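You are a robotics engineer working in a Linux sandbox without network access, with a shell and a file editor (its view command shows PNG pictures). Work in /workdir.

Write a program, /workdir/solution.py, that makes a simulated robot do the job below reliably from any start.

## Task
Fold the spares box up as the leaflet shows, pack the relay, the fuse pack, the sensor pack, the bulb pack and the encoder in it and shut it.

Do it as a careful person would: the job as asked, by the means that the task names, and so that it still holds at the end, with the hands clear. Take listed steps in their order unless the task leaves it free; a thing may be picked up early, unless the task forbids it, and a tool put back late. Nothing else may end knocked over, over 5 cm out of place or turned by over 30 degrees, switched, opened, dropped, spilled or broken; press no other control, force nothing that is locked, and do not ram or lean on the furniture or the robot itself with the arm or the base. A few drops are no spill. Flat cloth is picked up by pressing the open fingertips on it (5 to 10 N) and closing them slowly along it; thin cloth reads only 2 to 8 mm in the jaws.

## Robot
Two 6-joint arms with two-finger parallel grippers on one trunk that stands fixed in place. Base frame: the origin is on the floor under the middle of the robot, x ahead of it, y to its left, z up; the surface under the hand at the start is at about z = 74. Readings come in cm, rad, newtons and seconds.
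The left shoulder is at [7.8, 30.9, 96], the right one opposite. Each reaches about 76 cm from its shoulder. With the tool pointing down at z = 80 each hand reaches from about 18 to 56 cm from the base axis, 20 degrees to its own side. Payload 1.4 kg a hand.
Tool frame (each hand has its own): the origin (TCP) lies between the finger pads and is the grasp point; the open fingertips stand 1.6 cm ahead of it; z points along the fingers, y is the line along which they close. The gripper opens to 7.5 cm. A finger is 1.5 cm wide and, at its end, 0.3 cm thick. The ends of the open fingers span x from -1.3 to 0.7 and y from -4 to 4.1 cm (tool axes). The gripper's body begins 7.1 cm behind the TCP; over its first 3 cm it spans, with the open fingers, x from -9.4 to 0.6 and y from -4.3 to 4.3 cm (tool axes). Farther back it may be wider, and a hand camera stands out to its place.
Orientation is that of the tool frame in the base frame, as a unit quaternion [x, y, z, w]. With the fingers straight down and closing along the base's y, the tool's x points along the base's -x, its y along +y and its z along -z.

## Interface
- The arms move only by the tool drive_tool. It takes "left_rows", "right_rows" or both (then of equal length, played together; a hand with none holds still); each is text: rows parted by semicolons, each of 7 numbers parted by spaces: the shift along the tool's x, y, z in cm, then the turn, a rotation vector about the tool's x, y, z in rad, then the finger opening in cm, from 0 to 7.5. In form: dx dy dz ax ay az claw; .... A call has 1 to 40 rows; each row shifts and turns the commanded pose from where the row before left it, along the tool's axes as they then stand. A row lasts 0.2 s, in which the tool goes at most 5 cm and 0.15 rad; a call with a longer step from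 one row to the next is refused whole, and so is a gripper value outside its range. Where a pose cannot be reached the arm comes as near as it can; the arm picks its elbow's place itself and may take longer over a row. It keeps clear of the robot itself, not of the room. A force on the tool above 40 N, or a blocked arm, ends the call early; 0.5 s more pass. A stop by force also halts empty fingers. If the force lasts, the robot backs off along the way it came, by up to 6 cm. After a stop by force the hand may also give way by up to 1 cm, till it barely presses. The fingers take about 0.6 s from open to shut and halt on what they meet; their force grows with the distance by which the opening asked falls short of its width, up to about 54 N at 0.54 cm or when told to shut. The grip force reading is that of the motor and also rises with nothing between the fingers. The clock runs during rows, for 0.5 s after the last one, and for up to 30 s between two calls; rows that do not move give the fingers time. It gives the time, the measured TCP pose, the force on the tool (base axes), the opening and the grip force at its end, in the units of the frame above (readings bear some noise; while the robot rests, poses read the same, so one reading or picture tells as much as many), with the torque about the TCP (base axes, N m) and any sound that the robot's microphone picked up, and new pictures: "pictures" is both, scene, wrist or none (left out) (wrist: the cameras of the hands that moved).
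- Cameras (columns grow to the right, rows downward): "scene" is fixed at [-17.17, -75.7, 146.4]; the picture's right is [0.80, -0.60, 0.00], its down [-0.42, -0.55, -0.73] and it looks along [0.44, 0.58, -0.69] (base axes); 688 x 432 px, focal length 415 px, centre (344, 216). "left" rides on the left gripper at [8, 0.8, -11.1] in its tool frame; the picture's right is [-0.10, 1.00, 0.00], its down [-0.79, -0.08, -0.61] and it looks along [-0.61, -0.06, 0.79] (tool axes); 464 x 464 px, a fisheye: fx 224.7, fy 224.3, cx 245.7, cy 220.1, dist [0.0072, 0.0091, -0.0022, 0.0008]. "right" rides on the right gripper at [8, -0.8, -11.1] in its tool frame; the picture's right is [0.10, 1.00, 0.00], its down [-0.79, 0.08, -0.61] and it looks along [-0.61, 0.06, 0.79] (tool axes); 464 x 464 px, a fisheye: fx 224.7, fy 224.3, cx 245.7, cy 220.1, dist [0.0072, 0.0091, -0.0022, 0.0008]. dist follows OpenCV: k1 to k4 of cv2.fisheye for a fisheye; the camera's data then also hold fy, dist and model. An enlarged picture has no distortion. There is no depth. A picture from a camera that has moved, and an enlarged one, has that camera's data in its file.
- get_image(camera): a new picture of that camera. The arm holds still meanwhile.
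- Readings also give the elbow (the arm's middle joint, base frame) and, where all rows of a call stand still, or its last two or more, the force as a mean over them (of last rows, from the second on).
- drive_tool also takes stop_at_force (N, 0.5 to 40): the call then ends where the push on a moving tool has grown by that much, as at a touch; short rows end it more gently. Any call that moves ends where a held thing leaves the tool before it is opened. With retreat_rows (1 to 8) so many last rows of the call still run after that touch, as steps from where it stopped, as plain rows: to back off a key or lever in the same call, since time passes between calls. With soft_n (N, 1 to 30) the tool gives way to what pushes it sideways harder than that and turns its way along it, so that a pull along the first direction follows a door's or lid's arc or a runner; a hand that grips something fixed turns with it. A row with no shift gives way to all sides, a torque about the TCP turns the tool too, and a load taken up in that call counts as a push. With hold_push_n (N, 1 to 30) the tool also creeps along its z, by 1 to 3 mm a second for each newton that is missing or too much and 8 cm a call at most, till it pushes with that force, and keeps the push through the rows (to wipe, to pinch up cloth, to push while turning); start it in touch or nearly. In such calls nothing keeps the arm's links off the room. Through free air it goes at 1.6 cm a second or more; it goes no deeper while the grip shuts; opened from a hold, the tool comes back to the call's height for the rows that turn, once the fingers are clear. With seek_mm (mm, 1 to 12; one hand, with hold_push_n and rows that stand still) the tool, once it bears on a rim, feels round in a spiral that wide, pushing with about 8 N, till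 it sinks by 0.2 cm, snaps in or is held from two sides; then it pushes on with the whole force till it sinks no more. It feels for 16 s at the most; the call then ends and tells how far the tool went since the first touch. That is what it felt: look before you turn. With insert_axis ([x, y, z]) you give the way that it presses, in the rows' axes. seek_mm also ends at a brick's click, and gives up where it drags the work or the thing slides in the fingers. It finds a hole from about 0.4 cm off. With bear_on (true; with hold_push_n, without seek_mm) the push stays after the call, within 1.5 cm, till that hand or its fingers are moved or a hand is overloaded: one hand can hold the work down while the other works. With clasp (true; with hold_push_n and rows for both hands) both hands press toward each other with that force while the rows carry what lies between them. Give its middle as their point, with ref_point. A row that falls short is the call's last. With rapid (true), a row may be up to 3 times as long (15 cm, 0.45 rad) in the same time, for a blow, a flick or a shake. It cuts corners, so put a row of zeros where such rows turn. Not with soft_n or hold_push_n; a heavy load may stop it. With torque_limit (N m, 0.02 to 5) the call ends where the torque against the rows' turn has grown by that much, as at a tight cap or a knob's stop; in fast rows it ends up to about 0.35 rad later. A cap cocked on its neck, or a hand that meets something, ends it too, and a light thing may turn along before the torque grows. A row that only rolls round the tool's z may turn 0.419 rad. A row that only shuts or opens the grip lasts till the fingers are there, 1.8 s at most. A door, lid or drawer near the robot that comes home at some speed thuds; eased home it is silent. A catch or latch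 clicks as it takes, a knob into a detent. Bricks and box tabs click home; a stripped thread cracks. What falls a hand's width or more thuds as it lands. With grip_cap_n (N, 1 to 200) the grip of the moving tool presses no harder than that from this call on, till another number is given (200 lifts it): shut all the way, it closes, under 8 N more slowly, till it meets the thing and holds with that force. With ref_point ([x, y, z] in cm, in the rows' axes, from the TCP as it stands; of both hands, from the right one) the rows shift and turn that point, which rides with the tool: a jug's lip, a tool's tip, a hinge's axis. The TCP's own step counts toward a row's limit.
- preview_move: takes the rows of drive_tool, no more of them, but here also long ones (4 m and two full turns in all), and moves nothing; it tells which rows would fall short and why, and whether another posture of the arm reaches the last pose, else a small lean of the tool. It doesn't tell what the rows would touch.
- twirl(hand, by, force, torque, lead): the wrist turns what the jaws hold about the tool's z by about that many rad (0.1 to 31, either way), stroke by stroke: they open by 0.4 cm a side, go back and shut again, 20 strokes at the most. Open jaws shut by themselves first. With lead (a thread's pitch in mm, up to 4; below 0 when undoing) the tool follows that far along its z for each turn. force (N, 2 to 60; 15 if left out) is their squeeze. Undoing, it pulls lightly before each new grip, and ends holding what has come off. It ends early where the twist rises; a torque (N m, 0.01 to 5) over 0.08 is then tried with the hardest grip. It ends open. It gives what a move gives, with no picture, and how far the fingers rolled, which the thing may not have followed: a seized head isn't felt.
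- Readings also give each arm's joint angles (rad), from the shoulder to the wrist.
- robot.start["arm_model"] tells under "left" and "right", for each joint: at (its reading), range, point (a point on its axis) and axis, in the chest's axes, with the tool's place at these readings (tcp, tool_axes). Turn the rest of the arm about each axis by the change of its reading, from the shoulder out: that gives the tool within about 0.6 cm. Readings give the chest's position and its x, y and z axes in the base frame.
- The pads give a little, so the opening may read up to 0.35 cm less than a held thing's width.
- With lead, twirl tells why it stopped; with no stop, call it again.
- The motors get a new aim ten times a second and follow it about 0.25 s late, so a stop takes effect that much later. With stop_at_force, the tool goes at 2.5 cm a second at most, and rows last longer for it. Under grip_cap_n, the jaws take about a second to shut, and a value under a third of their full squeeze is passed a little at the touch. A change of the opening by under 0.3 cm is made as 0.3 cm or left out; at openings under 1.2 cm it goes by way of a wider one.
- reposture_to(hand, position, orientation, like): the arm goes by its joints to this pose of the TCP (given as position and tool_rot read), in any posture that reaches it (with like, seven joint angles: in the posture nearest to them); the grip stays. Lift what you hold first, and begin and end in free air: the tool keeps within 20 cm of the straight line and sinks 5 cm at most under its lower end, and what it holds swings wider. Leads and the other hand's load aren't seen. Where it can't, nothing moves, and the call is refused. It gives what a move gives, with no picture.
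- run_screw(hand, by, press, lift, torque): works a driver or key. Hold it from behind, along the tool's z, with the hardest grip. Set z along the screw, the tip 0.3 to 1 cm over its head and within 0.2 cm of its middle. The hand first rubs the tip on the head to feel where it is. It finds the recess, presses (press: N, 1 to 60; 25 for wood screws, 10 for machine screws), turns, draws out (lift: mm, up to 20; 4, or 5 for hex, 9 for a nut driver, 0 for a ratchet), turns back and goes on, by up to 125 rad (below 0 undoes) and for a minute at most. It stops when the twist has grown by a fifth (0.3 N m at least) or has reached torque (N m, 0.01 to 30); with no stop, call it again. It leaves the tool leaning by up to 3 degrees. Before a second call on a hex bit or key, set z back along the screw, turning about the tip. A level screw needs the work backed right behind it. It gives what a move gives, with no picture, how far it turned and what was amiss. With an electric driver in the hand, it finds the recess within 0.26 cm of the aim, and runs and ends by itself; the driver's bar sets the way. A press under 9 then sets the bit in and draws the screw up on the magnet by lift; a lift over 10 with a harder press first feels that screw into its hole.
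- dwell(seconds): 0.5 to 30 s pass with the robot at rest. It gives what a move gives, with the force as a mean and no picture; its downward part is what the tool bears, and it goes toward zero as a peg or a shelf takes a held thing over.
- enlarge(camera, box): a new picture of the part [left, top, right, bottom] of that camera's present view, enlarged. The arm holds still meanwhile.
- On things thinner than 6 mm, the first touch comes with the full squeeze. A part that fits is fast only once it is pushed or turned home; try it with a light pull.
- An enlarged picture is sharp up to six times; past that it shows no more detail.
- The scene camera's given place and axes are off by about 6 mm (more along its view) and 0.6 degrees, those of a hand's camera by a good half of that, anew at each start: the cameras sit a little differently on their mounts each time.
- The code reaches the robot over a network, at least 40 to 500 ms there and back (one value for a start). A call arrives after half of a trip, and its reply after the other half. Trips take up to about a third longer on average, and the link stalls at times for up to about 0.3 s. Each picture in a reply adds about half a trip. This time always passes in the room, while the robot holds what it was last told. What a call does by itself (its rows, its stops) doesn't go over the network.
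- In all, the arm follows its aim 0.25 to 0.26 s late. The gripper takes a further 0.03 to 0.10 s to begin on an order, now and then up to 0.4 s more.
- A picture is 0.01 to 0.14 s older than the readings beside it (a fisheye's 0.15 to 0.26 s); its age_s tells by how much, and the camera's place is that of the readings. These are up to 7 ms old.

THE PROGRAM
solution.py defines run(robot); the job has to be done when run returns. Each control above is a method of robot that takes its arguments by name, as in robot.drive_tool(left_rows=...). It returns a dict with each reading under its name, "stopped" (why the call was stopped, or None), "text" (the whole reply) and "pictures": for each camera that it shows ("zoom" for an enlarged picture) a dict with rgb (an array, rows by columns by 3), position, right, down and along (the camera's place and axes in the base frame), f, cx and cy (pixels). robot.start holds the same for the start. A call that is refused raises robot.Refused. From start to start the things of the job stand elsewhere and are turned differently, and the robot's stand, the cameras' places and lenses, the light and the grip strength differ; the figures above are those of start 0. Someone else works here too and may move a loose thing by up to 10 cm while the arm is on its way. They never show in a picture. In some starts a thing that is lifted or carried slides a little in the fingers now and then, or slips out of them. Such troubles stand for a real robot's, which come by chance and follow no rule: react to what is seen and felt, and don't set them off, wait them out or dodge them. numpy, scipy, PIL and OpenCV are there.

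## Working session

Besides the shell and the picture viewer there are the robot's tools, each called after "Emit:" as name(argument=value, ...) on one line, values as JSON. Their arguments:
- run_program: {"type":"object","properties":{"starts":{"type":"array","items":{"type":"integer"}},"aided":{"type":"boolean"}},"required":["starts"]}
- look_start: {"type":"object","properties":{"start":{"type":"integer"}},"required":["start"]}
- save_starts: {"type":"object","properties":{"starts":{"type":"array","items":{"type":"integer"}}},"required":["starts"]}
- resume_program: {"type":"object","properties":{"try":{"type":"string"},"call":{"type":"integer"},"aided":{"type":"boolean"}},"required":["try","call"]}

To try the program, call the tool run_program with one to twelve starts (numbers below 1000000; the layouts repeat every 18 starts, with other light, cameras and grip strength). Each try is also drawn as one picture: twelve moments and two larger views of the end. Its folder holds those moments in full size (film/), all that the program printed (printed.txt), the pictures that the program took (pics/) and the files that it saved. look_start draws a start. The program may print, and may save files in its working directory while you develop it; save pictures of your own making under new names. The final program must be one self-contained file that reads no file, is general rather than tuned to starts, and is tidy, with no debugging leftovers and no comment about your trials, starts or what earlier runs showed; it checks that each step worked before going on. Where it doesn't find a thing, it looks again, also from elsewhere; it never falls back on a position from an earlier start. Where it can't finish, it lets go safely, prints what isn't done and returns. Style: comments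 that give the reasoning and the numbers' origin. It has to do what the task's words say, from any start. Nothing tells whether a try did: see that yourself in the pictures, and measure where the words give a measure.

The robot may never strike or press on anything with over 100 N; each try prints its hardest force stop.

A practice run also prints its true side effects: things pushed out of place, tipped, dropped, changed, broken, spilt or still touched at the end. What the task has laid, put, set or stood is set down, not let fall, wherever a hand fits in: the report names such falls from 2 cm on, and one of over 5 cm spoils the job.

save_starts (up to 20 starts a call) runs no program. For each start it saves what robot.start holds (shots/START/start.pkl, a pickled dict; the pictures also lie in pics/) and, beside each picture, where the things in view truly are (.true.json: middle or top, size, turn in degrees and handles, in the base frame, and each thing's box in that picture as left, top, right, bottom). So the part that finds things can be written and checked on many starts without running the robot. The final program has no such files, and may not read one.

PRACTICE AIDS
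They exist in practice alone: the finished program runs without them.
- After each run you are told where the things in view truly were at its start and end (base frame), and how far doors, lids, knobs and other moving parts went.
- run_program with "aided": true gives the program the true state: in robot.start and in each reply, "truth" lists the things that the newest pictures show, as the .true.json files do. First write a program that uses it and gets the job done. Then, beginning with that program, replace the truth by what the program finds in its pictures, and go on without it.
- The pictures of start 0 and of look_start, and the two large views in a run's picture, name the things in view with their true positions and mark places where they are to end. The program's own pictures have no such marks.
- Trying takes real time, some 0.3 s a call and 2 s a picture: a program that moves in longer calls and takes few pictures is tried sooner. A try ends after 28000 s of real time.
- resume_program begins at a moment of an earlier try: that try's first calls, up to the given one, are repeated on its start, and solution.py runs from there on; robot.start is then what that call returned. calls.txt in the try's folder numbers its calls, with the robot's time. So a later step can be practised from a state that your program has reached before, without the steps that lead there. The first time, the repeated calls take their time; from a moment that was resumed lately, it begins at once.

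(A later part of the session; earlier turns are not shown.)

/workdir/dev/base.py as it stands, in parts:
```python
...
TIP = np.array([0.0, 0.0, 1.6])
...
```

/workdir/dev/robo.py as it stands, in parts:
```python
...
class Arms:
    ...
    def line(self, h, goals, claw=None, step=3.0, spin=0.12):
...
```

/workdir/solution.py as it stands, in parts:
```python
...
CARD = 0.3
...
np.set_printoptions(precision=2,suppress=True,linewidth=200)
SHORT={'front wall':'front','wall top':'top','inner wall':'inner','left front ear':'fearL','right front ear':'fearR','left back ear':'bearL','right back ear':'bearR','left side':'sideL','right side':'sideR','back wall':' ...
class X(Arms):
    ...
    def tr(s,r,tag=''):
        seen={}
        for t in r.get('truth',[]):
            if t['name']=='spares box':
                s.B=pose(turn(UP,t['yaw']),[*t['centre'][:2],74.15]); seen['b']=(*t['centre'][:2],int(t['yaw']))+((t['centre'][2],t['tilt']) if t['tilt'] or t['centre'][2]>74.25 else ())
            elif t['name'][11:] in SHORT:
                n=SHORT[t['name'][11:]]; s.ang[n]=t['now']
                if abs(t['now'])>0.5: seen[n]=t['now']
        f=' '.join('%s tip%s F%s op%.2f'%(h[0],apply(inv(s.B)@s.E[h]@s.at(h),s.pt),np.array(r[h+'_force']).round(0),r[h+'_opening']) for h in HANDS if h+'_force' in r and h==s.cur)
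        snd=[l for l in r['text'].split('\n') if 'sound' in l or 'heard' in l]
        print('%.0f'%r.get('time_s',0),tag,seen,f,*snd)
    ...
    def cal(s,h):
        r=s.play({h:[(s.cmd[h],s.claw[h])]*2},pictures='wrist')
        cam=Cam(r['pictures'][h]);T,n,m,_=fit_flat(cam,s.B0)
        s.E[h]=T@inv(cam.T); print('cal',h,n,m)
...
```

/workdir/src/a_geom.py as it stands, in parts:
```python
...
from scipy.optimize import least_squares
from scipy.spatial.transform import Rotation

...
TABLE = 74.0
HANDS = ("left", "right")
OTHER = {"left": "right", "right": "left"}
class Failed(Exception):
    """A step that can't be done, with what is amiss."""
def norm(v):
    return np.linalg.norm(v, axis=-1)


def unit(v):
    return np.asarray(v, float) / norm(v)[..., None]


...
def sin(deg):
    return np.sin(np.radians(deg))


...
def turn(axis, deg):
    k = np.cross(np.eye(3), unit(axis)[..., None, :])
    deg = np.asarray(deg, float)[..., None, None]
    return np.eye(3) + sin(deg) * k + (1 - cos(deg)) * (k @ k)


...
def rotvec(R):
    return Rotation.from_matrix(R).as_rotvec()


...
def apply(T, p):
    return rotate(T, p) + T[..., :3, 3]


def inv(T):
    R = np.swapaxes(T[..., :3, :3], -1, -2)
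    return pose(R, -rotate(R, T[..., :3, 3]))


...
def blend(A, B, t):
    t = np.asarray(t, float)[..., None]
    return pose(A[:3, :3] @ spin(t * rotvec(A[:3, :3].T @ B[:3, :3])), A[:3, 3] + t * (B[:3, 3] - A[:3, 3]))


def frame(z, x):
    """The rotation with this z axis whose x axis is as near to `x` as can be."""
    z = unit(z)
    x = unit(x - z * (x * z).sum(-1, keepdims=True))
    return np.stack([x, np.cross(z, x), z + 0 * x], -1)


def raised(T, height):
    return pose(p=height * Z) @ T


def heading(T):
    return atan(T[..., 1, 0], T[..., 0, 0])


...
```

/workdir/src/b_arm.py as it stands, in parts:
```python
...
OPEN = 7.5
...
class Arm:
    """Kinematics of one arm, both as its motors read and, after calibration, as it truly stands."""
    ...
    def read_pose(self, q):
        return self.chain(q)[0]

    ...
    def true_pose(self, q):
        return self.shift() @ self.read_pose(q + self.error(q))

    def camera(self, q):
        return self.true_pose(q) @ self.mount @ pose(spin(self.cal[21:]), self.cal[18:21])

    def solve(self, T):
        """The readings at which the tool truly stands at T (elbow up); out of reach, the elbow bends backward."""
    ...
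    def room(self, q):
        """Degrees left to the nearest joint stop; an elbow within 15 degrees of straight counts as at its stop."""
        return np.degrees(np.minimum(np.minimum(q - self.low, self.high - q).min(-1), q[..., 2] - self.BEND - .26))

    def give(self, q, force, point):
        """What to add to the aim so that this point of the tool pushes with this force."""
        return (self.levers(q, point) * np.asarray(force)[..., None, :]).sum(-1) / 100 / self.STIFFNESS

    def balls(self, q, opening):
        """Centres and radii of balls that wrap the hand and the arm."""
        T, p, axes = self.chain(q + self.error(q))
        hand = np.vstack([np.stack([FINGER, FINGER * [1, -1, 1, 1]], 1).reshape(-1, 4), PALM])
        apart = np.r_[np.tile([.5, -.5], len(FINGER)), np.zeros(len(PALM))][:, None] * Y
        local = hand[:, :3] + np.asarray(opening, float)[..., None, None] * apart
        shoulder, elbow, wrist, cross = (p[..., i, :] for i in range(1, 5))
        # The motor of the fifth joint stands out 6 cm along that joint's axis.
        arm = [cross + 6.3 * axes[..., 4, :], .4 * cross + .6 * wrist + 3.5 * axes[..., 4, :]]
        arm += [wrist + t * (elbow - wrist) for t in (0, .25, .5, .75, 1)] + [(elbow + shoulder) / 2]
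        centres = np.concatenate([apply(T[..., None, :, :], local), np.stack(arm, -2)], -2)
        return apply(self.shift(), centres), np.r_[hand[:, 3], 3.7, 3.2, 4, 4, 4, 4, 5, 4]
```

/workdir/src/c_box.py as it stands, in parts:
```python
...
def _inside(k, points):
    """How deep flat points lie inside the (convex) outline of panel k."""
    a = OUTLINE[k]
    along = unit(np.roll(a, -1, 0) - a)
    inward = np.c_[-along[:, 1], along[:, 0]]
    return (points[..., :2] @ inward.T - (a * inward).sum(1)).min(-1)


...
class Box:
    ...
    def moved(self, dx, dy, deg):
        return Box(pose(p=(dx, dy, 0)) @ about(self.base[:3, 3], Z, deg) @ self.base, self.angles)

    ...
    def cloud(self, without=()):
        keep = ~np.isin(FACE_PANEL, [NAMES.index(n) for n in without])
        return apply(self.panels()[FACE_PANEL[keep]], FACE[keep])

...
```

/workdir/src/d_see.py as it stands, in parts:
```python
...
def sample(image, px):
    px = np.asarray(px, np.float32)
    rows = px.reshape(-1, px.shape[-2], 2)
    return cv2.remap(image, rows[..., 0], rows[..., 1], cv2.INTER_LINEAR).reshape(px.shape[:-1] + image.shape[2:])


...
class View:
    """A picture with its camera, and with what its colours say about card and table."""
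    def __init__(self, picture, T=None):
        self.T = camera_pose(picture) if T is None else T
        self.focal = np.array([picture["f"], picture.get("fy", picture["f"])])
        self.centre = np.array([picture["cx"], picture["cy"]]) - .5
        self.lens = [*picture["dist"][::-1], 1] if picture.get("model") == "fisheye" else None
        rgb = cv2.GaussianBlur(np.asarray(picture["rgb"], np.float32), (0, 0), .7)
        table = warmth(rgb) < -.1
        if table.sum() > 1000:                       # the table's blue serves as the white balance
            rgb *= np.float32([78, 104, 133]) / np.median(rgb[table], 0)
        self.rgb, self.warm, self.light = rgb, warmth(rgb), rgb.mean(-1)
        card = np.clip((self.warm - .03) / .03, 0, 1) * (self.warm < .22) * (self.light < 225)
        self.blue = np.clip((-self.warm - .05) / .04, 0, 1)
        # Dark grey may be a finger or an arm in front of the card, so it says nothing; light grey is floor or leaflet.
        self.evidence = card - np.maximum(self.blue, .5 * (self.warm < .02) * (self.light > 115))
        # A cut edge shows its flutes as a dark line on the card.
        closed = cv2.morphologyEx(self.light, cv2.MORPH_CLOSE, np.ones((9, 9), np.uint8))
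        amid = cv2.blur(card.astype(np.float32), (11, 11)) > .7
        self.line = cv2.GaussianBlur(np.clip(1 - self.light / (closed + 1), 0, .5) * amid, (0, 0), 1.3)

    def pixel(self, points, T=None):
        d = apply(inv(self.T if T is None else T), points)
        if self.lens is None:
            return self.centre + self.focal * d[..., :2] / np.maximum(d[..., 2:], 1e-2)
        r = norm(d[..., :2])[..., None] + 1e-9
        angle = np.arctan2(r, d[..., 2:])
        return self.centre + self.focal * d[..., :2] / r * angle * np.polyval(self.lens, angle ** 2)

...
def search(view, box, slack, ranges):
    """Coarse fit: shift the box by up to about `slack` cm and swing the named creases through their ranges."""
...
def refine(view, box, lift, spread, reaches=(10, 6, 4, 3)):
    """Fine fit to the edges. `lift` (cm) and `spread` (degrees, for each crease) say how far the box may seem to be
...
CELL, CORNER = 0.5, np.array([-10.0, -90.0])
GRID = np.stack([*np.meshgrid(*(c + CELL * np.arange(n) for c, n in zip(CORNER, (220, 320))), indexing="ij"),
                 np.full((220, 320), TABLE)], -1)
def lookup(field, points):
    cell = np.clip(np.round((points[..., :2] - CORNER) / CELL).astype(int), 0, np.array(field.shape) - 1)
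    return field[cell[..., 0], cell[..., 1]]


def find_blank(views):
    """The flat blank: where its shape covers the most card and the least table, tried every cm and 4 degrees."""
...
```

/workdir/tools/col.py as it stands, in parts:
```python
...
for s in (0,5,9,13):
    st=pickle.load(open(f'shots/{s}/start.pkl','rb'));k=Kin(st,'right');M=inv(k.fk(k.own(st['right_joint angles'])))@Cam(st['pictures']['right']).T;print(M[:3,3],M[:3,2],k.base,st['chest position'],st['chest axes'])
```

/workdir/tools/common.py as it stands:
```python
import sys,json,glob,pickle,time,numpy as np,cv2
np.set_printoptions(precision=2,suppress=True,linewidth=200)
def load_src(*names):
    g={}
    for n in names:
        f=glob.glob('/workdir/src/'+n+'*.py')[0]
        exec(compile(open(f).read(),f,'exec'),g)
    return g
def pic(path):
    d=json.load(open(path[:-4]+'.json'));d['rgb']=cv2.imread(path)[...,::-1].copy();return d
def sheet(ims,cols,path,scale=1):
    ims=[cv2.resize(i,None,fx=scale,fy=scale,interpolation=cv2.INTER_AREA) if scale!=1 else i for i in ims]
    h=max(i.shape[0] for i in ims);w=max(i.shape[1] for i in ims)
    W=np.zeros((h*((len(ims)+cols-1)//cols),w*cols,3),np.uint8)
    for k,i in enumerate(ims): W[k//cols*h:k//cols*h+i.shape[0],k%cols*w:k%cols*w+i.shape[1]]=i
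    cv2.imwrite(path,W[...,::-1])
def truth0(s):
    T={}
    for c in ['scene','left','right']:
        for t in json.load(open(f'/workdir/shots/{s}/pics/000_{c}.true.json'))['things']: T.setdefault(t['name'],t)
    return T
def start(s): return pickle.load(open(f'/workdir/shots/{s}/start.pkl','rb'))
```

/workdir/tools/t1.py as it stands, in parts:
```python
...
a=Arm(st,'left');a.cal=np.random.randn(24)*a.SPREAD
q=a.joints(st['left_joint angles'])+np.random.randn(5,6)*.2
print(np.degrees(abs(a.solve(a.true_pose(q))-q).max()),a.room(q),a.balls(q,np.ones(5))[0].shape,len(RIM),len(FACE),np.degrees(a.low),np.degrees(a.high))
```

View /workdir/pics/a.png

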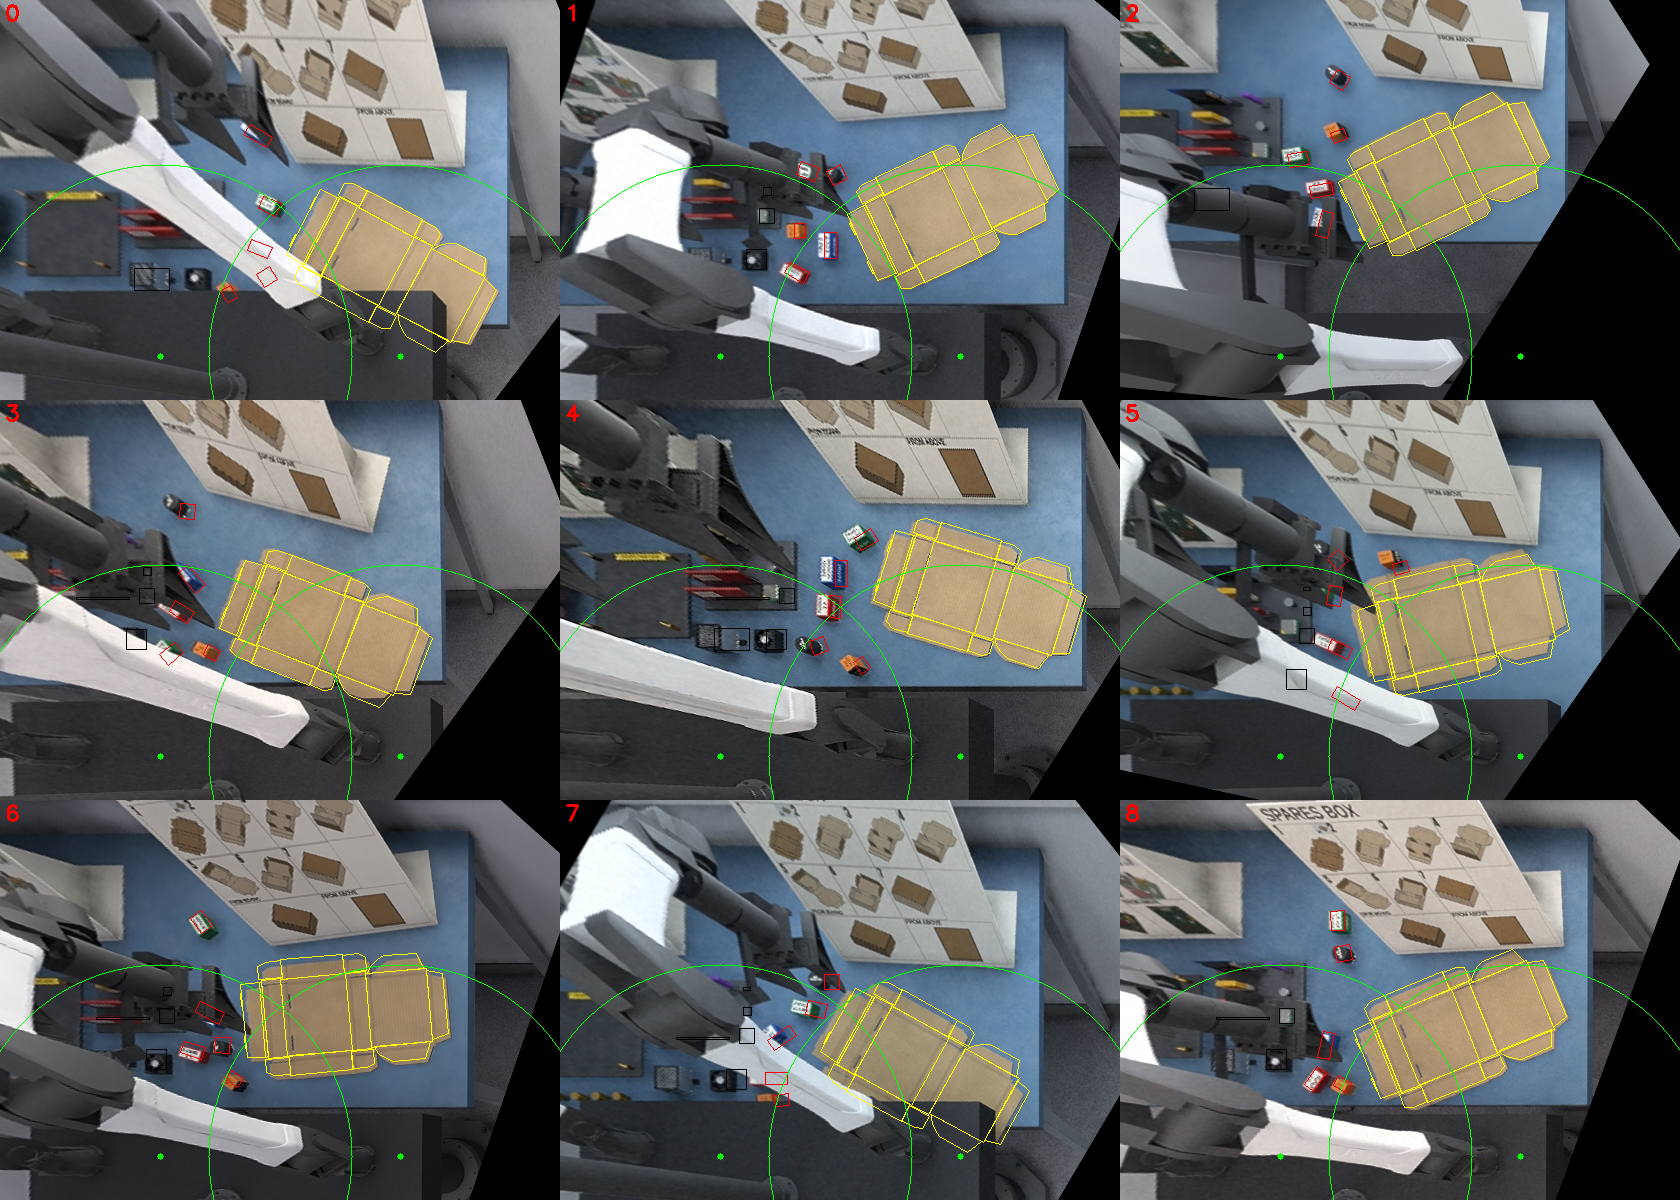

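View /workdir/pics/b.png

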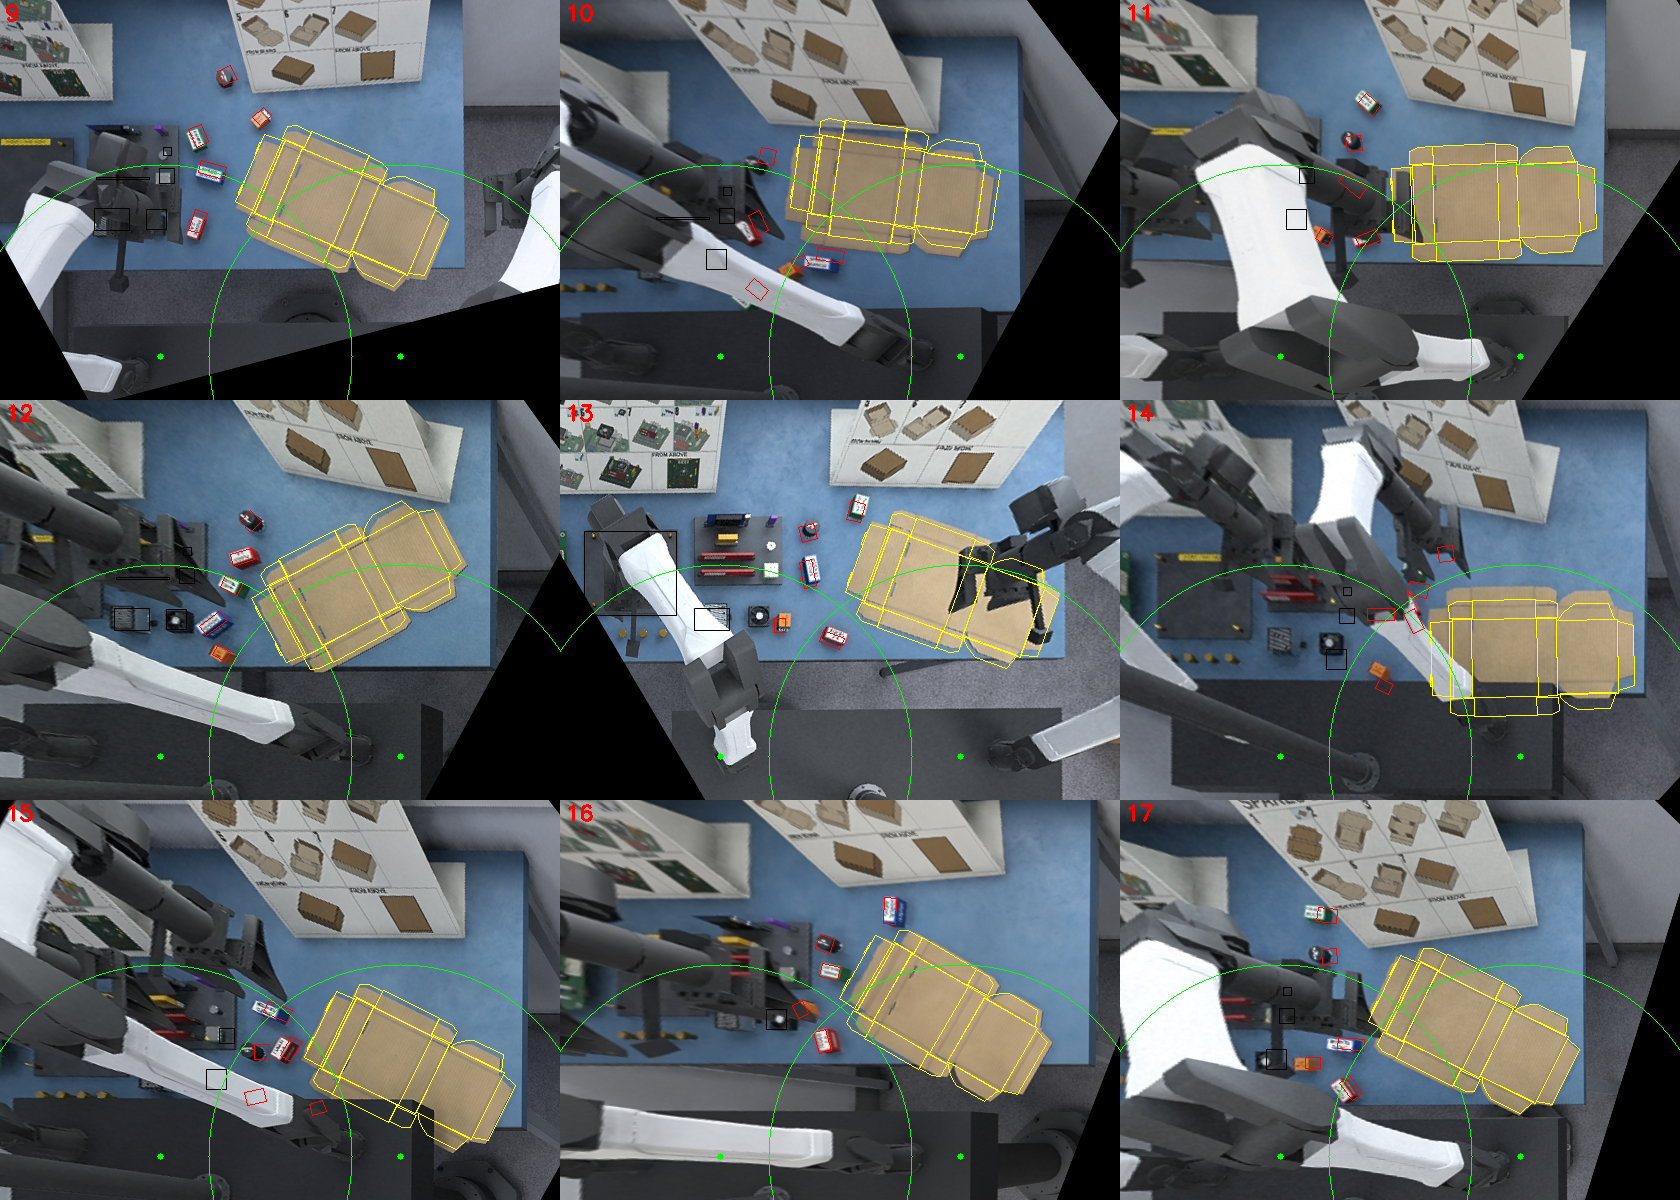

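```bash
cd /workdir && cat > src/e_room.py <<'E'

# ---------------------------------------------------------------------------------------------------- the room
PLATFORM = (15.5, 78.0, 88.5)          # the plate that carries the arms: its front (x), underside and top (z)


class Room:
    """What stands on the table. Only a cell that has shown the table's blue, or lay under the blank, counts as free."""

    def __init__(self, views, blank):
        blue, white, seen = (np.zeros(GRID.shape[:2]) for _ in range(3))
        for v in views:
            px = v.pixel(GRID)
            # Far off, a pixel covers more than a cell, and small errors of the camera's angle count for much.
            valid = (sample(v.light, px) > 8) & (norm(GRID - v.T[:3, 3]) < (65 if v.lens else 200))
            warm = sample(v.warm, px)
            blue += valid * (warm < -.07) * (warm > -.24) * (1 if v.lens else .6)
            white += valid * (abs(warm) < .05) * (sample(v.light, px) > 140)
            seen += valid
        under = np.max([_inside(k, apply(inv(blank.base), GRID)) for k in range(len(NAMES))], 0) > -.7
        bare = ndimage.binary_opening(blue > np.minimum(1.5, .5 * seen), np.ones((3, 3)))
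        patch, _ = ndimage.label(bare | under)
        bare &= patch == lookup(patch, blank.base[:3, 3])
        top = np.zeros(bare.shape, np.uint8)
        cv2.fillPoly(top, [cv2.boxPoints(cv2.minAreaRect(np.argwhere(bare)[:, ::-1])).round().astype(np.int32)], 1)
        self.inland = CELL * (ndimage.distance_transform_edt(top) - ndimage.distance_transform_edt(1 - top))
        self.things = ndimage.binary_opening((self.inland > 1.5) & ~bare & ~under, np.ones((2, 2)))
        # The leaflets are the only tall things: white from most sides, and far wider than any label.
        tall = ndimage.binary_opening(self.things & (white > .4 * seen), np.ones((7, 7)))
        tall = ndimage.binary_dilation(tall, iterations=8, mask=self.things)
        self.to_tall = CELL * ndimage.distance_transform_edt(~tall)
        self.update([])

    def update(self, items):
        """Things that are no items are taken to be 5 cm high (memory modules in their tray, the heat sink)."""
        self.to_things = CELL * ndimage.distance_transform_edt(~self.things)
        self.items = items

    def gap(self, points):
        """Distance from points to the nearest thing on the table, or to the robot's own platform."""
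        over = lambda top: np.maximum(points[..., 2] - top, 0)
        beside = np.maximum(np.maximum(PLATFORM[1] - points[..., 2], 0), over(PLATFORM[2]))
        gaps = [np.hypot(np.maximum(points[..., 0] - PLATFORM[0], 0), beside), lookup(self.to_tall, points),
                np.hypot(lookup(self.to_things, points), over(TABLE + 5))]
        gaps += [norm(np.maximum(abs(apply(inv(item.T), points)) - item.size / 2, 0)) for item in self.items]
        return np.min(gaps, 0)

E
cat > src/f_hands.py <<'E'

# ---------------------------------------------------------------------------------------------------- moving
# Where an idle hand waits (joint angles): folded up high on its own side, pointing down and away from the work.
PARKED = {"left": np.array([.5, -.2, 1.7, 1.2, 0, 0]), "right": np.array([-.9, -.2, 1.7, 1.2, 0, 0])}


class Hands:
    """Drives the arms, by aims for their joints, and keeps them off the room, the box and each other."""

    def __init__(self, robot):
        self.robot, self.now = robot, dict(robot.start)
        self.arm = {h: Arm(robot.start, h) for h in HANDS}
        self.aim = {h: self.joints(h) for h in HANDS}
        self.claw = {h: OPEN for h in HANDS}
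        self.bias = {h: np.zeros(6) for h in HANDS}      # how far the joints rest short of their aims
        self.room = self.box = None

    def joints(self, h):
        return self.arm[h].joints(self.now[h + "_joint angles"])

    def pose(self, h):
        return self.arm[h].true_pose(self.joints(h))

    def opening(self, h):
        return self.now[h + "_opening"]

    def play(self, h, aims, claws=None, step=4.0, still=0, **options):
        """Goes through the aims, by at most `step` cm a row. Returns why the robot stopped short, if it did."""
        arm, aims = self.arm[h], np.reshape(aims, (-1, 6))
        claws = np.broadcast_to(np.clip(self.claw[h] if claws is None else claws, 0, OPEN), len(aims))
        path = [np.r_[self.aim[h], self.claw[h]]]
        for goal in np.c_[np.clip(aims, arm.low + .02, arm.high - .02), claws]:
            T = arm.read_pose(np.linspace(path[-1], goal, 11)[:, :6])
            D = inv(T[:-1]) @ T[1:]
            rows = 10 * max(norm(D[:, :3, 3]).max() / step, norm(rotvec(D[:, :3, :3])).max() / min(.14, step * .06))
            path += list(np.linspace(path[-1], goal, int(rows) + 2)[1:])
        path = np.array(path + path[-1:] * still)
        pictures = options.pop("pictures", "none")
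        for first in range(0, len(path) - 1, 40):
            part = path[first:first + 41]
            T = arm.read_pose(part[:, :6])
            D = inv(T[:-1]) @ T[1:]
            rows = ";".join(" ".join("%.6f" % v for v in row) for row in np.c_[D[:, :3, 3], rotvec(D[:, :3, :3]), part[1:, 6]])
            self.now.update(self.robot.drive_tool(**{h + "_rows": rows}, **options,
                                                  pictures=pictures if first + 41 >= len(path) else "none"))
            self.aim[h], self.claw[h] = part[-1, :6], part[-1, 6]
            if self.now["stopped"]:
                # After a stop the robot's aim is where the hand stands.
                self.aim[h] = self.joints(h)
                return self.now["stopped"]
        return None

    def follow(self, h, poses, claws=None, push=None, **options):
        """Goes through true tool poses. `push` is (force, point of the tool) for the hand to bear on something."""
        q = self.arm[h].solve(np.asarray(poses))
        return self.play(h, q + self.bias[h] + (self.arm[h].give(q, *push) if push else 0), claws, **options)

    def glide(self, h, T, claw=None, **options):
        """Goes to T in a straight line."""
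        here = self.pose(h)
        t = np.linspace(0, 1, int(norm(T[:3, 3] - here[:3, 3]) / 2.5) + 2)[1:]
        return self.follow(h, blend(here, T, t), claw, **options)

    def settle(self, h, T, claw=None, within=.25, tries=2, **options):
        """Goes to T in free air, and aims off by what sag and friction leave, till the fingertips are there."""
        stopped = self.glide(h, T, claw, **options)
        for _ in range(tries):
            if stopped or norm(apply(self.pose(h), TIP) - apply(T, TIP)) < within:
                break
            self.bias[h] = np.clip(self.bias[h] + self.arm[h].solve(T) - self.joints(h), -.06, .06)
            stopped = self.follow(h, T)
        return stopped

    def grip(self, h, claw, force=200):
        self.play(h, self.aim[h], claw, still=1, grip_cap_n=force)
        return self.opening(h)

    def clearance(self, h, q, opening, cloud=None, other=None, tips=True):
        """The least gap (cm) between the arm at each posture and the table, the room, `cloud` and the other arm.
        Without `tips`, the fingers' ends may touch the table and the cloud."""
        c, r = self.arm[h].balls(q, opening)
        counts = np.where(tips | (np.arange(len(r)) >= TIPS), 0, np.inf)
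        gap = np.minimum(self.room.gap(c), c[..., 2] - TABLE + counts)
        if cloud is not None and len(cloud):
            gap = np.minimum(gap, cKDTree(cloud).query(c)[0] + counts)
        if other is not None:
            c2, r2 = self.arm[OTHER[h]].balls(other, self.claw[OTHER[h]])
            gap = np.minimum(gap, (norm(c[..., None, :] - c2[..., None, :, :]) - r2).min(-1))
        return (gap - r).min(-1)

    def route(self, h, goal, claw):
        """A way through the joints' space: straight if that is free, else over ever higher ends."""
        arm, start = self.arm[h], self.joints(h)
        lifted = lambda q, by: np.clip(arm.solve(raised(arm.true_pose(q), by)), arm.low + .08, arm.high - .08)
        gap = lambda q: self.clearance(h, q, max(claw, self.claw[h]), self.box.cloud(), self.joints(OTHER[h]))
        ways = [[goal]] + [[lifted(start, a), lifted(goal, b), goal] for a in (4, 9, 15) for b in (4, 9, 15)]
        ways += [[lifted(start, 9), via, lifted(goal, 9), goal] for via in (PARKED[h], np.r_[goal[0], PARKED[h][1:5], goal[5]])]
        best, worst = None, -np.inf
        for way in ways:
            q = np.vstack([np.linspace(a, b, 16) for a, b in zip([start] + way, way)])
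            # Near its ends a way can't be freer than they are; from there it should gain room quickly, up to 3 cm.
            tip = apply(arm.read_pose(q), TIP)
            ends = gap(np.array([start, goal]))
            wanted = np.minimum(3, np.minimum(ends[0] + .2 * norm(tip - tip[0]), ends[1] + .2 * norm(tip - tip[-1])))
            short = (gap(q) - wanted).min()
            if short > worst:
                best, worst = way, short
            if worst > -.3:
                break
        return best, worst > -2

    def travel(self, h, goal, claw=None, **options):
        """Takes the hand through free air to these joint angles."""
        claw = self.claw[h] if claw is None else claw
        way, free = self.route(h, goal, claw)
        if not free and norm(self.joints(OTHER[h]) - PARKED[OTHER[h]]) > .3:
            self.park(OTHER[h])
            way, free = self.route(h, goal, claw)
        if not free:
            raise Failed("no free way for the %s hand" % h)
        if self.play(h, np.array(way) + self.bias[h], claw, step=4.8, **options):
            raise Failed("the %s hand was stopped on its way: %s" % (h, self.now["stopped"]))
        if norm(self.joints(h) - self.aim[h]) > .12:
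            raise Failed("the %s hand did not get to its place" % h)

    def park(self, h):
        if norm(self.joints(h) - PARKED[h]) > .15:
            self.travel(h, PARKED[h])

    def picture(self, h):
        """The hand's view. Its picture is up to 0.26 s older than the readings, so the arm must have come to rest."""
        self.play(h, self.aim[h], pictures="wrist")
        return View(self.now["pictures"][h], self.arm[h].camera(self.joints(h)))

    def viewpoints(self, h, points, near, far, count=3000):
        """Postures at which the hand's camera has these points well in view, from `near` to `far` cm off."""
        arm, random = self.arm[h], np.random.default_rng(0)
        along = unit(np.c_[random.uniform(-1.3, 1.3, (count, 2)), -np.ones(count)])
        R = frame(along, random.normal(size=(count, 3)))
        eye = points.mean(0) - along * random.uniform(near, far, (count, 1))
        # The fingers hide the picture's lower middle, so the points are put 12 degrees above its centre.
        q = arm.solve(pose(R @ turn(X, -12), eye) @ inv(arm.mount))
        q = q[arm.room(q) > 8]
        q = q[self.clearance(h, q, OPEN, self.box.cloud(), self.joints(OTHER[h])) > 5]
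        d = unit(apply(inv(arm.camera(q))[:, None], points))
        return q, ((abs(d[..., :2]).max(-1) < sin(50)) & (d[..., 2] > .4) & (d[..., 1] < .35)).mean(1)

E
sed -i 's/^from scipy.spatial.transform import Rotation/from scipy.spatial import cKDTree\nfrom scipy.spatial.transform import Rotation/' src/a_geom.py
cat > tools/t2.py <<'E'
from common import *
globals().update(load_src('a','b','c','d','e','f'))
ims=[]
for s in range(18):
    st=start(s)
    class R: start=st
    H=Hands(R)
    V=[View(p) for p in st['pictures'].values()]
    b,sc=find_blank(V);b=search(V[0],b,3,{})
    H.box=b;H.room=r=Room(V[:1],b)
    im=np.zeros(GRID.shape,np.uint8);im[r.inland>0]=(60,90,160);im[r.things]=(0,200,0);im[r.to_tall==0]=(255,255,255)
    ims.append(im[::-1,::-1].copy())
    out=[]
    for h in HANDS:
        a=H.arm[h];T=a.read_pose(H.joints(h))
        q,sc=H.viewpoints(h,apply(b.base,RIM[::10]),22,50)
        out+=[h,len(q),(sc>.7).sum(),np.round(T[:3,3]-st[h+'_position'],2)]
    print(s,*out)
print([apply(H.arm[h].read_pose(PARKED[h]),TIP) for h in HANDS])
sheet(ims,5,'/workdir/pics/a.png')
E
cd tools && python3 t2.py
```

```text
0 left 0 0 [-0.01  0.02 -0.  ] right 92 92 [-0.02  0.01 -0.02]
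1 left 22 22 [-0.04  0.06 -0.02] right 408 407 [ 0.02 -0.02 -0.04]
2 left 66 66 [ 0.01  0.   -0.02] right 431 430 [-0.03 -0.03 -0.  ]
3 left 0 0 [-0.01  0.01  0.01] right 320 320 [-0.02 -0.    0.  ]
4 left 25 25 [-0.02  0.01  0.04] right 435 432 [0.06 0.01 0.  ]
5 left 0 0 [-0.01  0.03 -0.03] right 255 255 [0.01 0.02 0.01]
6 left 1 1 [0.02 0.02 0.03] right 356 355 [-0.05 -0.01  0.  ]
7 left 0 0 [-0.01  0.02  0.  ] right 94 94 [-0.01 -0.   -0.04]
8 left 16 16 [-0.01  0.01  0.  ] right 277 276 [-0.    0.03  0.01]
9 left 297 296 [-0.02  0.03 -0.02] right 401 401 [0.01 0.01 0.01]
10 left 0 0 [ 0.02  0.03 -0.02] right 335 335 [-0.03 -0.01 -0.02]
11 left 2 2 [ 0.02  0.04 -0.04] right 429 428 [-0.04  0.   -0.06]
12 left 57 57 [ 0.01 -0.01 -0.05] right 448 447 [-0.03  0.03 -0.04]
13 left 6 6 [-0.06  0.01  0.06] right 457 457 [-0.04  0.07  0.01]
14 left 0 0 [ 0.01  0.01 -0.03] right 184 183 [ 0.03 -0.01 -0.  ]
15 left 0 0 [-0.02 -0.02 -0.01] right 119 119 [0.   0.03 0.02]
16 left 69 69 [-0.02 -0.02 -0.04] right 388 388 [0.03 0.01 0.01]
17 left 20 20 [-0.05 -0.01 -0.02] right 314 314 [-0.01  0.02  0.03]
[array([ 30.34,  43.3 , 104.54]), array([ 23.24, -51.73, 104.54])]
```

View /workdir/pics/a.png

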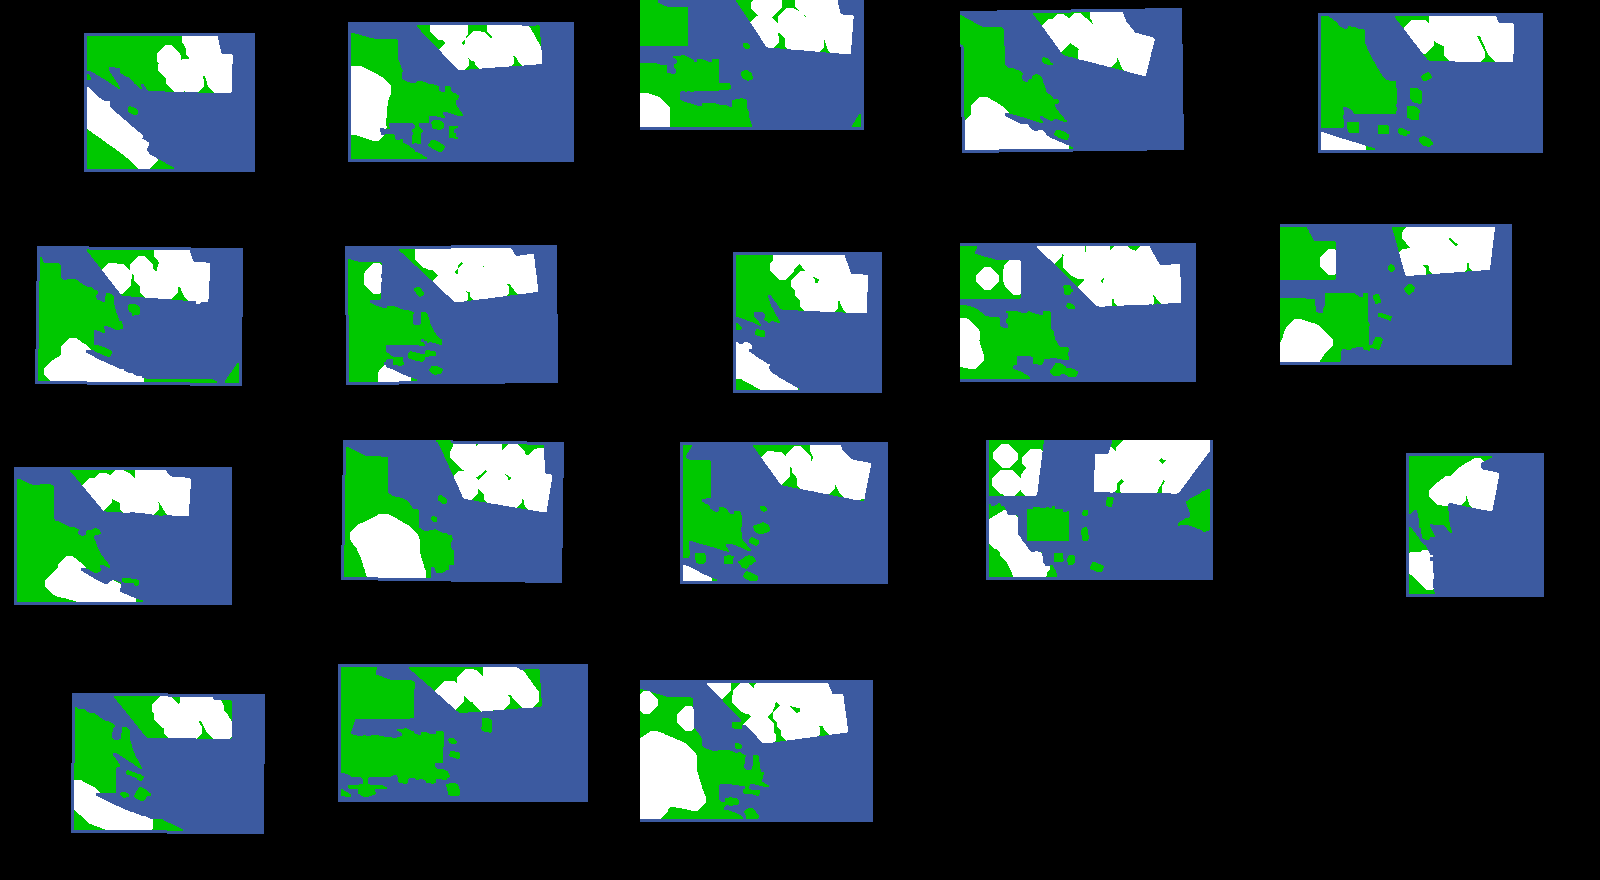

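```bash
cd /workdir && python3 - <<'E'
import re
p='src/b_arm.py';s=open(p).read()
s=s.replace("arm += [wrist + t * (elbow - wrist) for t in (0, .25, .5, .75, 1)] + [(elbow + shoulder) / 2]",
"arm += [wrist + t * (elbow - wrist) for t in (0, .25, .5, .75, 1)] + [elbow + t * (shoulder - elbow) for t in (.3, .6, .9)]")
s=s.replace("3.7, 3.2, 4, 4, 4, 4, 5, 4]","3.7, 3.2, 4, 4, 4, 4, 5, 4, 4, 4]")
open(p,'w').write(s)
p='src/d_see.py';s=open(p).read()
s=s.replace('''    def pixel(self, points, T=None):''','''    def hide(self, centres, radii):
        """Blanks out what these balls cover, so that an arm's white links aren't taken for anything else."""
        mask = np.zeros(self.light.shape, np.uint8)
        for centre, px, radius in zip(apply(inv(self.T), centres), self.pixel(centres), radii):
            if centre[2] > radius:
                cv2.circle(mask, tuple(px.astype(int)), int(self.focal[0] * radius / (norm(centre) if self.lens else centre[2])), 1, -1)
        for layer in (self.light, self.evidence, self.warm, self.line):
            layer[mask > 0] = 0
        return self

    def pixel(self, points, T=None):''')
s=s.replace("        self.blue = np.clip((-self.warm - .05) / .04, 0, 1)\n","        blue = np.clip((-self.warm - .05) / .04, 0, 1)\n").replace("np.maximum(self.blue,","np.maximum(blue,")
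open(p,'w').write(s)
p='src/f_hands.py';s=open(p).read()
s=s.replace('''        return View(self.now["pictures"][h], self.arm[h].camera(self.joints(h)))
''','''        return self.view(h)

    def view(self, camera):
        view = View(self.now["pictures"][camera], self.arm[camera].camera(self.joints(camera)) if camera in HANDS else None)
        for h in set(HANDS) - {camera}:
            centres, radii = self.arm[h].balls(self.joints(h), self.claw[h])
            view.hide(centres[-8:], radii[-8:] + 2.5)
        return view
''')
open(p,'w').write(s)
E
cat > src/g_survey.py <<'E'

# ---------------------------------------------------------------------------------------------------- the survey
STIFF = np.full(len(NAMES), .01)       # a spread for creases that are known to be flat


def calibrate(arms, blank, shots):
    """Fits both arms' calibrations and the flat blank's place to the edge points of all shots (hand, joints, view,
    points). Returns the blank and how many pixels each shot's points miss it by."""
    def misses(x):
        arms["left"].cal, arms["right"].cal = x[:48].reshape(2, 24) * Arm.SPREAD
        base = blank.moved(*x[48:]).base
        return [((view.pixel(apply(base, flat), arms[h].camera(q)) - seen) * n).sum(1) for h, q, view, (_, flat, n, seen) in shots]

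    # As in refine(), a point counts as good to 2 pixels. The blank may shift by some 2 cm against the scene's picture.
    x = least_squares(lambda x: np.r_[np.concatenate(misses(x)) / 2, x[:48], x[48:] / [2, 2, 4]],
                      np.r_[arms["left"].cal / Arm.SPREAD, arms["right"].cal / Arm.SPREAD, 0, 0, 0], max_nfev=6).x
    rest = [np.sqrt(np.mean(m ** 2)) for m in misses(x)]
    for h, q, view, _ in shots:
        view.T = arms[h].camera(q)
    return blank.moved(*x[48:]), rest


def flat_on_table(box):
    return Box(pose(turn(Z, heading(box.base)), [*box.base[:2, 3], TABLE + CARD / 2]), box.angles)


def survey(hands):
    """Finds the blank, and uses it as a chart on which each arm learns where its hand truly is: the motors' readings
    are off by up to 6 degrees. The same pictures then give the map of the table. Returns those pictures."""
    first = [hands.view(camera) for camera in ("scene", *HANDS)]
    blank, score = find_blank(first)
    if score < 300:
        raise Failed("the blank is not in sight")
    hands.box = flat_on_table(refine(first[0], search(first[0], blank, 3, {}), 1, STIFF)[0])
    hands.room = Room(first[:1], hands.box)
    shots = []
    for h in ("right", "left"):
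        hands.park(OTHER[h])
        places, share = hands.viewpoints(h, apply(hands.box.base, RIM[::10] * (1, 1 if h == "right" else .6, 1)) +
                                         (h == "left") * 10 * Y, 24, 45, 8000)
        places = places[share > .8]
        if len(places) < 8:
            raise Failed("the %s hand can't get a view of the blank" % h)
        # Eight postures as unlike each other as can be, visited in the order of the hand's roll.
        chosen = [places[0]]
        for _ in range(7):
            chosen.append(places[norm((places[:, None] - chosen) * [2, 2, 2, 1.5, 1.5, 1]).min(1).argmax()])
        for q in sorted(chosen, key=lambda q: q[5]):
            hands.travel(h, q)
            view = hands.picture(h)
            _, points, bad = refine(view, search(view, hands.box, 4, {}), 3, STIFF, (20, 12, 8, 5, 3))
            if points and len(points[0]) > 60 + bad:
                shots.append((h, hands.joints(h), view, points))
                hands.box, rest = calibrate(hands.arm, hands.box, shots)
                hands.room = Room(first[:1] + [shot[2] for shot in shots], hands.box)
                print(h, len(points[0]), bad, np.round(rest, 1))
            else:
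                print(h, "bad", points and len(points[0]), bad)
    return [shot[2] for shot in shots]

E
mkdir -p dev2 && cat > dev2/hooks.py <<'E'

# ======================================================================== development hooks
import pickle, glob, os, time, traceback
np.set_printoptions(precision=2, suppress=True, linewidth=220)
SHORT={'front wall':'front','wall top':'top','inner wall':'inner','back wall':'back','lid flap':'flap','left lid wing':'left wing','right lid wing':'right wing'}
ABBR=lambda n:n.replace('right ','R').replace('left ','L').replace('front ear','fe').replace('back ear','be')
class Spy:
    """counts the calls, keeps the truth"""
    def __init__(s, robot):
        s._r=robot; s.start=robot.start; s.Refused=robot.Refused; s.n=0; s.truth={}; s.fresh={}; s.t=0; s.note(robot.start)
    def note(s, r):
        s.t=r.get('time_s',s.t)
        if r.get('truth'):
            s.fresh={t['name']:t for t in r['truth']}; s.truth.update(s.fresh)
        for l in r.get('text','').split('\n'):
            if 'sound' in l.lower() or 'heard' in l.lower(): print('   [%d] %s'%(s.n,l[:150]))
        if r.get('stopped'): print('   [%d] STOP %s'%(s.n,r['stopped'][:170]))
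    def __getattr__(s, k):
        f=getattr(s._r,k)
        def g(**kw):
            r=f(**kw); s.n+=1; s.note(r); return r
        return g
    def angles(s, fresh=True):
        return {SHORT.get(n[11:],n[11:]):t['now'] for n,t in (s.fresh if fresh else s.truth).items() if n.startswith('spares box ') and 'now' in t}
    def base(s):
        t=s.truth.get('spares box'); return t and (*t['centre'],t['yaw'],t['tilt'])
    def say(s, tag=''):
        print('  T[%d %.0fs] %s'%(s.n,s.t,tag), s.base(), ' '.join('%s=%.0f'%(ABBR(n),a) for n,a in s.angles().items() if abs(a)>.7))
def save(job, tag):
    H=job if isinstance(job,Hands) else job.hands
    spy=H.robot; H.robot=None
    def plain(o):
        if isinstance(o,(Hands,Arm,Room,Box)) or type(o).__name__ in('Job','Item'): return ('#obj',type(o).__name__,plain(o.__dict__))
        if isinstance(o,View): return None
        if isinstance(o,dict): return {k:plain(v) for k,v in o.items() if k not in('pictures','truth')}
        if isinstance(o,list): return [plain(v) for v in o]
        return o
    pickle.dump((spy.n,spy.t,tag,H.now['left_joint angles'],H.now['right_joint angles'],spy.truth,plain(job)),open('ck_%d_%s.pkl'%(spy.n,tag.replace(' ','_')),'wb'))
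    H.robot=spy; print('CK',spy.n,tag,'%.0fs'%spy.t)
def build(o):
    if isinstance(o,tuple) and len(o)==3 and isinstance(o[0],str) and o[0]=='#obj':
        x=object.__new__(globals()[o[1]]); x.__dict__.update(build(o[2])); return x
    if isinstance(o,dict): return {k:build(v) for k,v in o.items()}
    if isinstance(o,list): return [build(v) for v in o]
    return o
def restore(spy):
    st=spy.start; best=None
    for f in sorted(glob.glob('/workdir/runs/*/ck_*.pkl'),reverse=True)[:600]:
        c=pickle.load(open(f,'rb'))
        d=abs(c[1]-st['time_s'])*.01+norm(np.array(c[3])-st['left_joint angles'])+norm(np.array(c[4])-st['right_joint angles'])
        if best is None or d<best[0]: best=(d,f,c)
    d,f,c=best; print('restored',f,'%.3f'%d)
    job=build(c[6]); H=job if isinstance(job,Hands) else job.hands
    H.robot=spy; H.now.update(st); spy.n=c[0]; spy.truth={**c[5],**spy.truth}
    return job,c[2]
def room_picture(r,box,name):
    im=np.zeros(GRID.shape,np.uint8);im[r.inland>0]=(160,90,60);im[r.things]=(0,200,0);im[r.to_tall==0]=(255,255,255)
    c=np.clip(np.round((box.cloud()[:,:2]-CORNER)/CELL).astype(int),0,[219,319]);im[c[:,0],c[:,1]]=(0,200,255)
    cv2.imwrite(name,im[::-1,::-1])
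E
cat > dev2/x1.py <<'E'

def run(robot):
    spy=Spy(robot);H=Hands(spy);t0=time.process_time()
    views=survey(H)
    spy.say('survey');print(H.box.base[:3,3],heading(H.box.base),'cpu %.0f'%(time.process_time()-t0))
    for h in HANDS: print(h,np.degrees(H.arm[h].cal[:6]),H.arm[h].cal[12:15],H.arm[h].cal[18:21])
    room_picture(H.room,H.box,'room.png')
    pickle.dump([v.T for v in views],open('views.pkl','wb'))
    save(H,'survey')
E
cat > build.sh <<'E'
#!/bin/bash
cd /workdir; cat src/*.py "$@" > solution.py; python3 -c "import ast;ast.parse(open('solution.py').read())"
E
./build.sh dev2/hooks.py dev2/x1.py
cat > tools/t2.py <<'E'
from common import *
globals().update(load_src('a','b','c','d','e','f','g'))
ims=[]
for s in range(18):
    st=start(s)
    class R: start=st
    H=Hands(R)
    V=[H.view(c) for c in ('scene',*HANDS)]
    b,sc0=find_blank(V);b=search(V[0],b,3,{})
    H.box=b;H.room=r=Room(V[:1],b)
    im=np.zeros(GRID.shape,np.uint8);im[r.inland>0]=(60,90,160);im[r.things]=(0,200,0);im[r.to_tall==0]=(255,255,255)
    ims.append(im[::-1,::-1].copy())
    out=[]
    for h in HANDS:
        ok=H.route(OTHER[h],PARKED[OTHER[h]],OPEN)
        H.now[OTHER[h]+'_joint angles']=np.insert(PARKED[OTHER[h]]*H.arm[OTHER[h]].sign+H.arm[OTHER[h]].zero,2,0)
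        q,sc=H.viewpoints(h,apply(b.base,RIM[::10]* (1, 1 if h == "right" else .6, 1)) +(h == "left") * 10 * Y,24,45,8000)
        out+=[h,len(q),(sc>.8).sum(),len(ok[0]),ok[1]]
    print(s,int(sc0),b.base[:2,3]-truth0(s)['spares box']['centre'][:2],*out)
sheet(ims,5,'/workdir/pics/a.png',.6)
E
cd tools && python3 t2.py
```

```text
0 2910 [-0.65 -0.75] left 392 392 1 True right 403 385 1 True
1 4121 [-0.17  0.2 ] left 707 707 1 True right 1298 1254 1 True
2 3161 [0.22 0.  ] left 981 981 1 True right 1204 1175 1 True
3 4066 [0.35 0.8 ] left 863 863 1 True right 1075 1067 1 True
4 3580 [-0.57  0.6 ] left 573 573 1 True right 1420 1379 1 True
5 3740 [0.8  1.05] left 851 851 1 True right 1044 1020 1 True
6 4211 [-1.05 -0.92] left 855 855 1 True right 1151 1111 1 True
7 3248 [-0.6   1.62] left 506 506 1 True right 468 457 1 True
8 4071 [-0.7  -0.95] left 767 767 1 True right 871 841 1 True
9 3760 [-1.42  0.15] left 1063 1063 1 True right 1262 1243 1 True
10 3196 [-2.25  1.25] left 978 978 1 True right 1227 1204 1 True
11 3674 [0.08 0.12] left 786 786 1 True right 1362 1316 1 True
12 3885 [-0.9  -1.35] left 941 941 1 True right 1378 1335 1 True
13 2930 [ 1.27 -0.15] left 684 684 1 True right 1401 1369 1 True
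14 3502 [3.   0.58] left 467 467 1 True right 727 697 1 True
15 3243 [-1.15  0.87] left 368 368 1 True right 414 391 1 True
16 3991 [-0.48 -1.55] left 747 747 1 True right 1274 1239 1 True
17 3686 [-0.4   0.25] left 756 756 1 True right 1014 998 1 True
```

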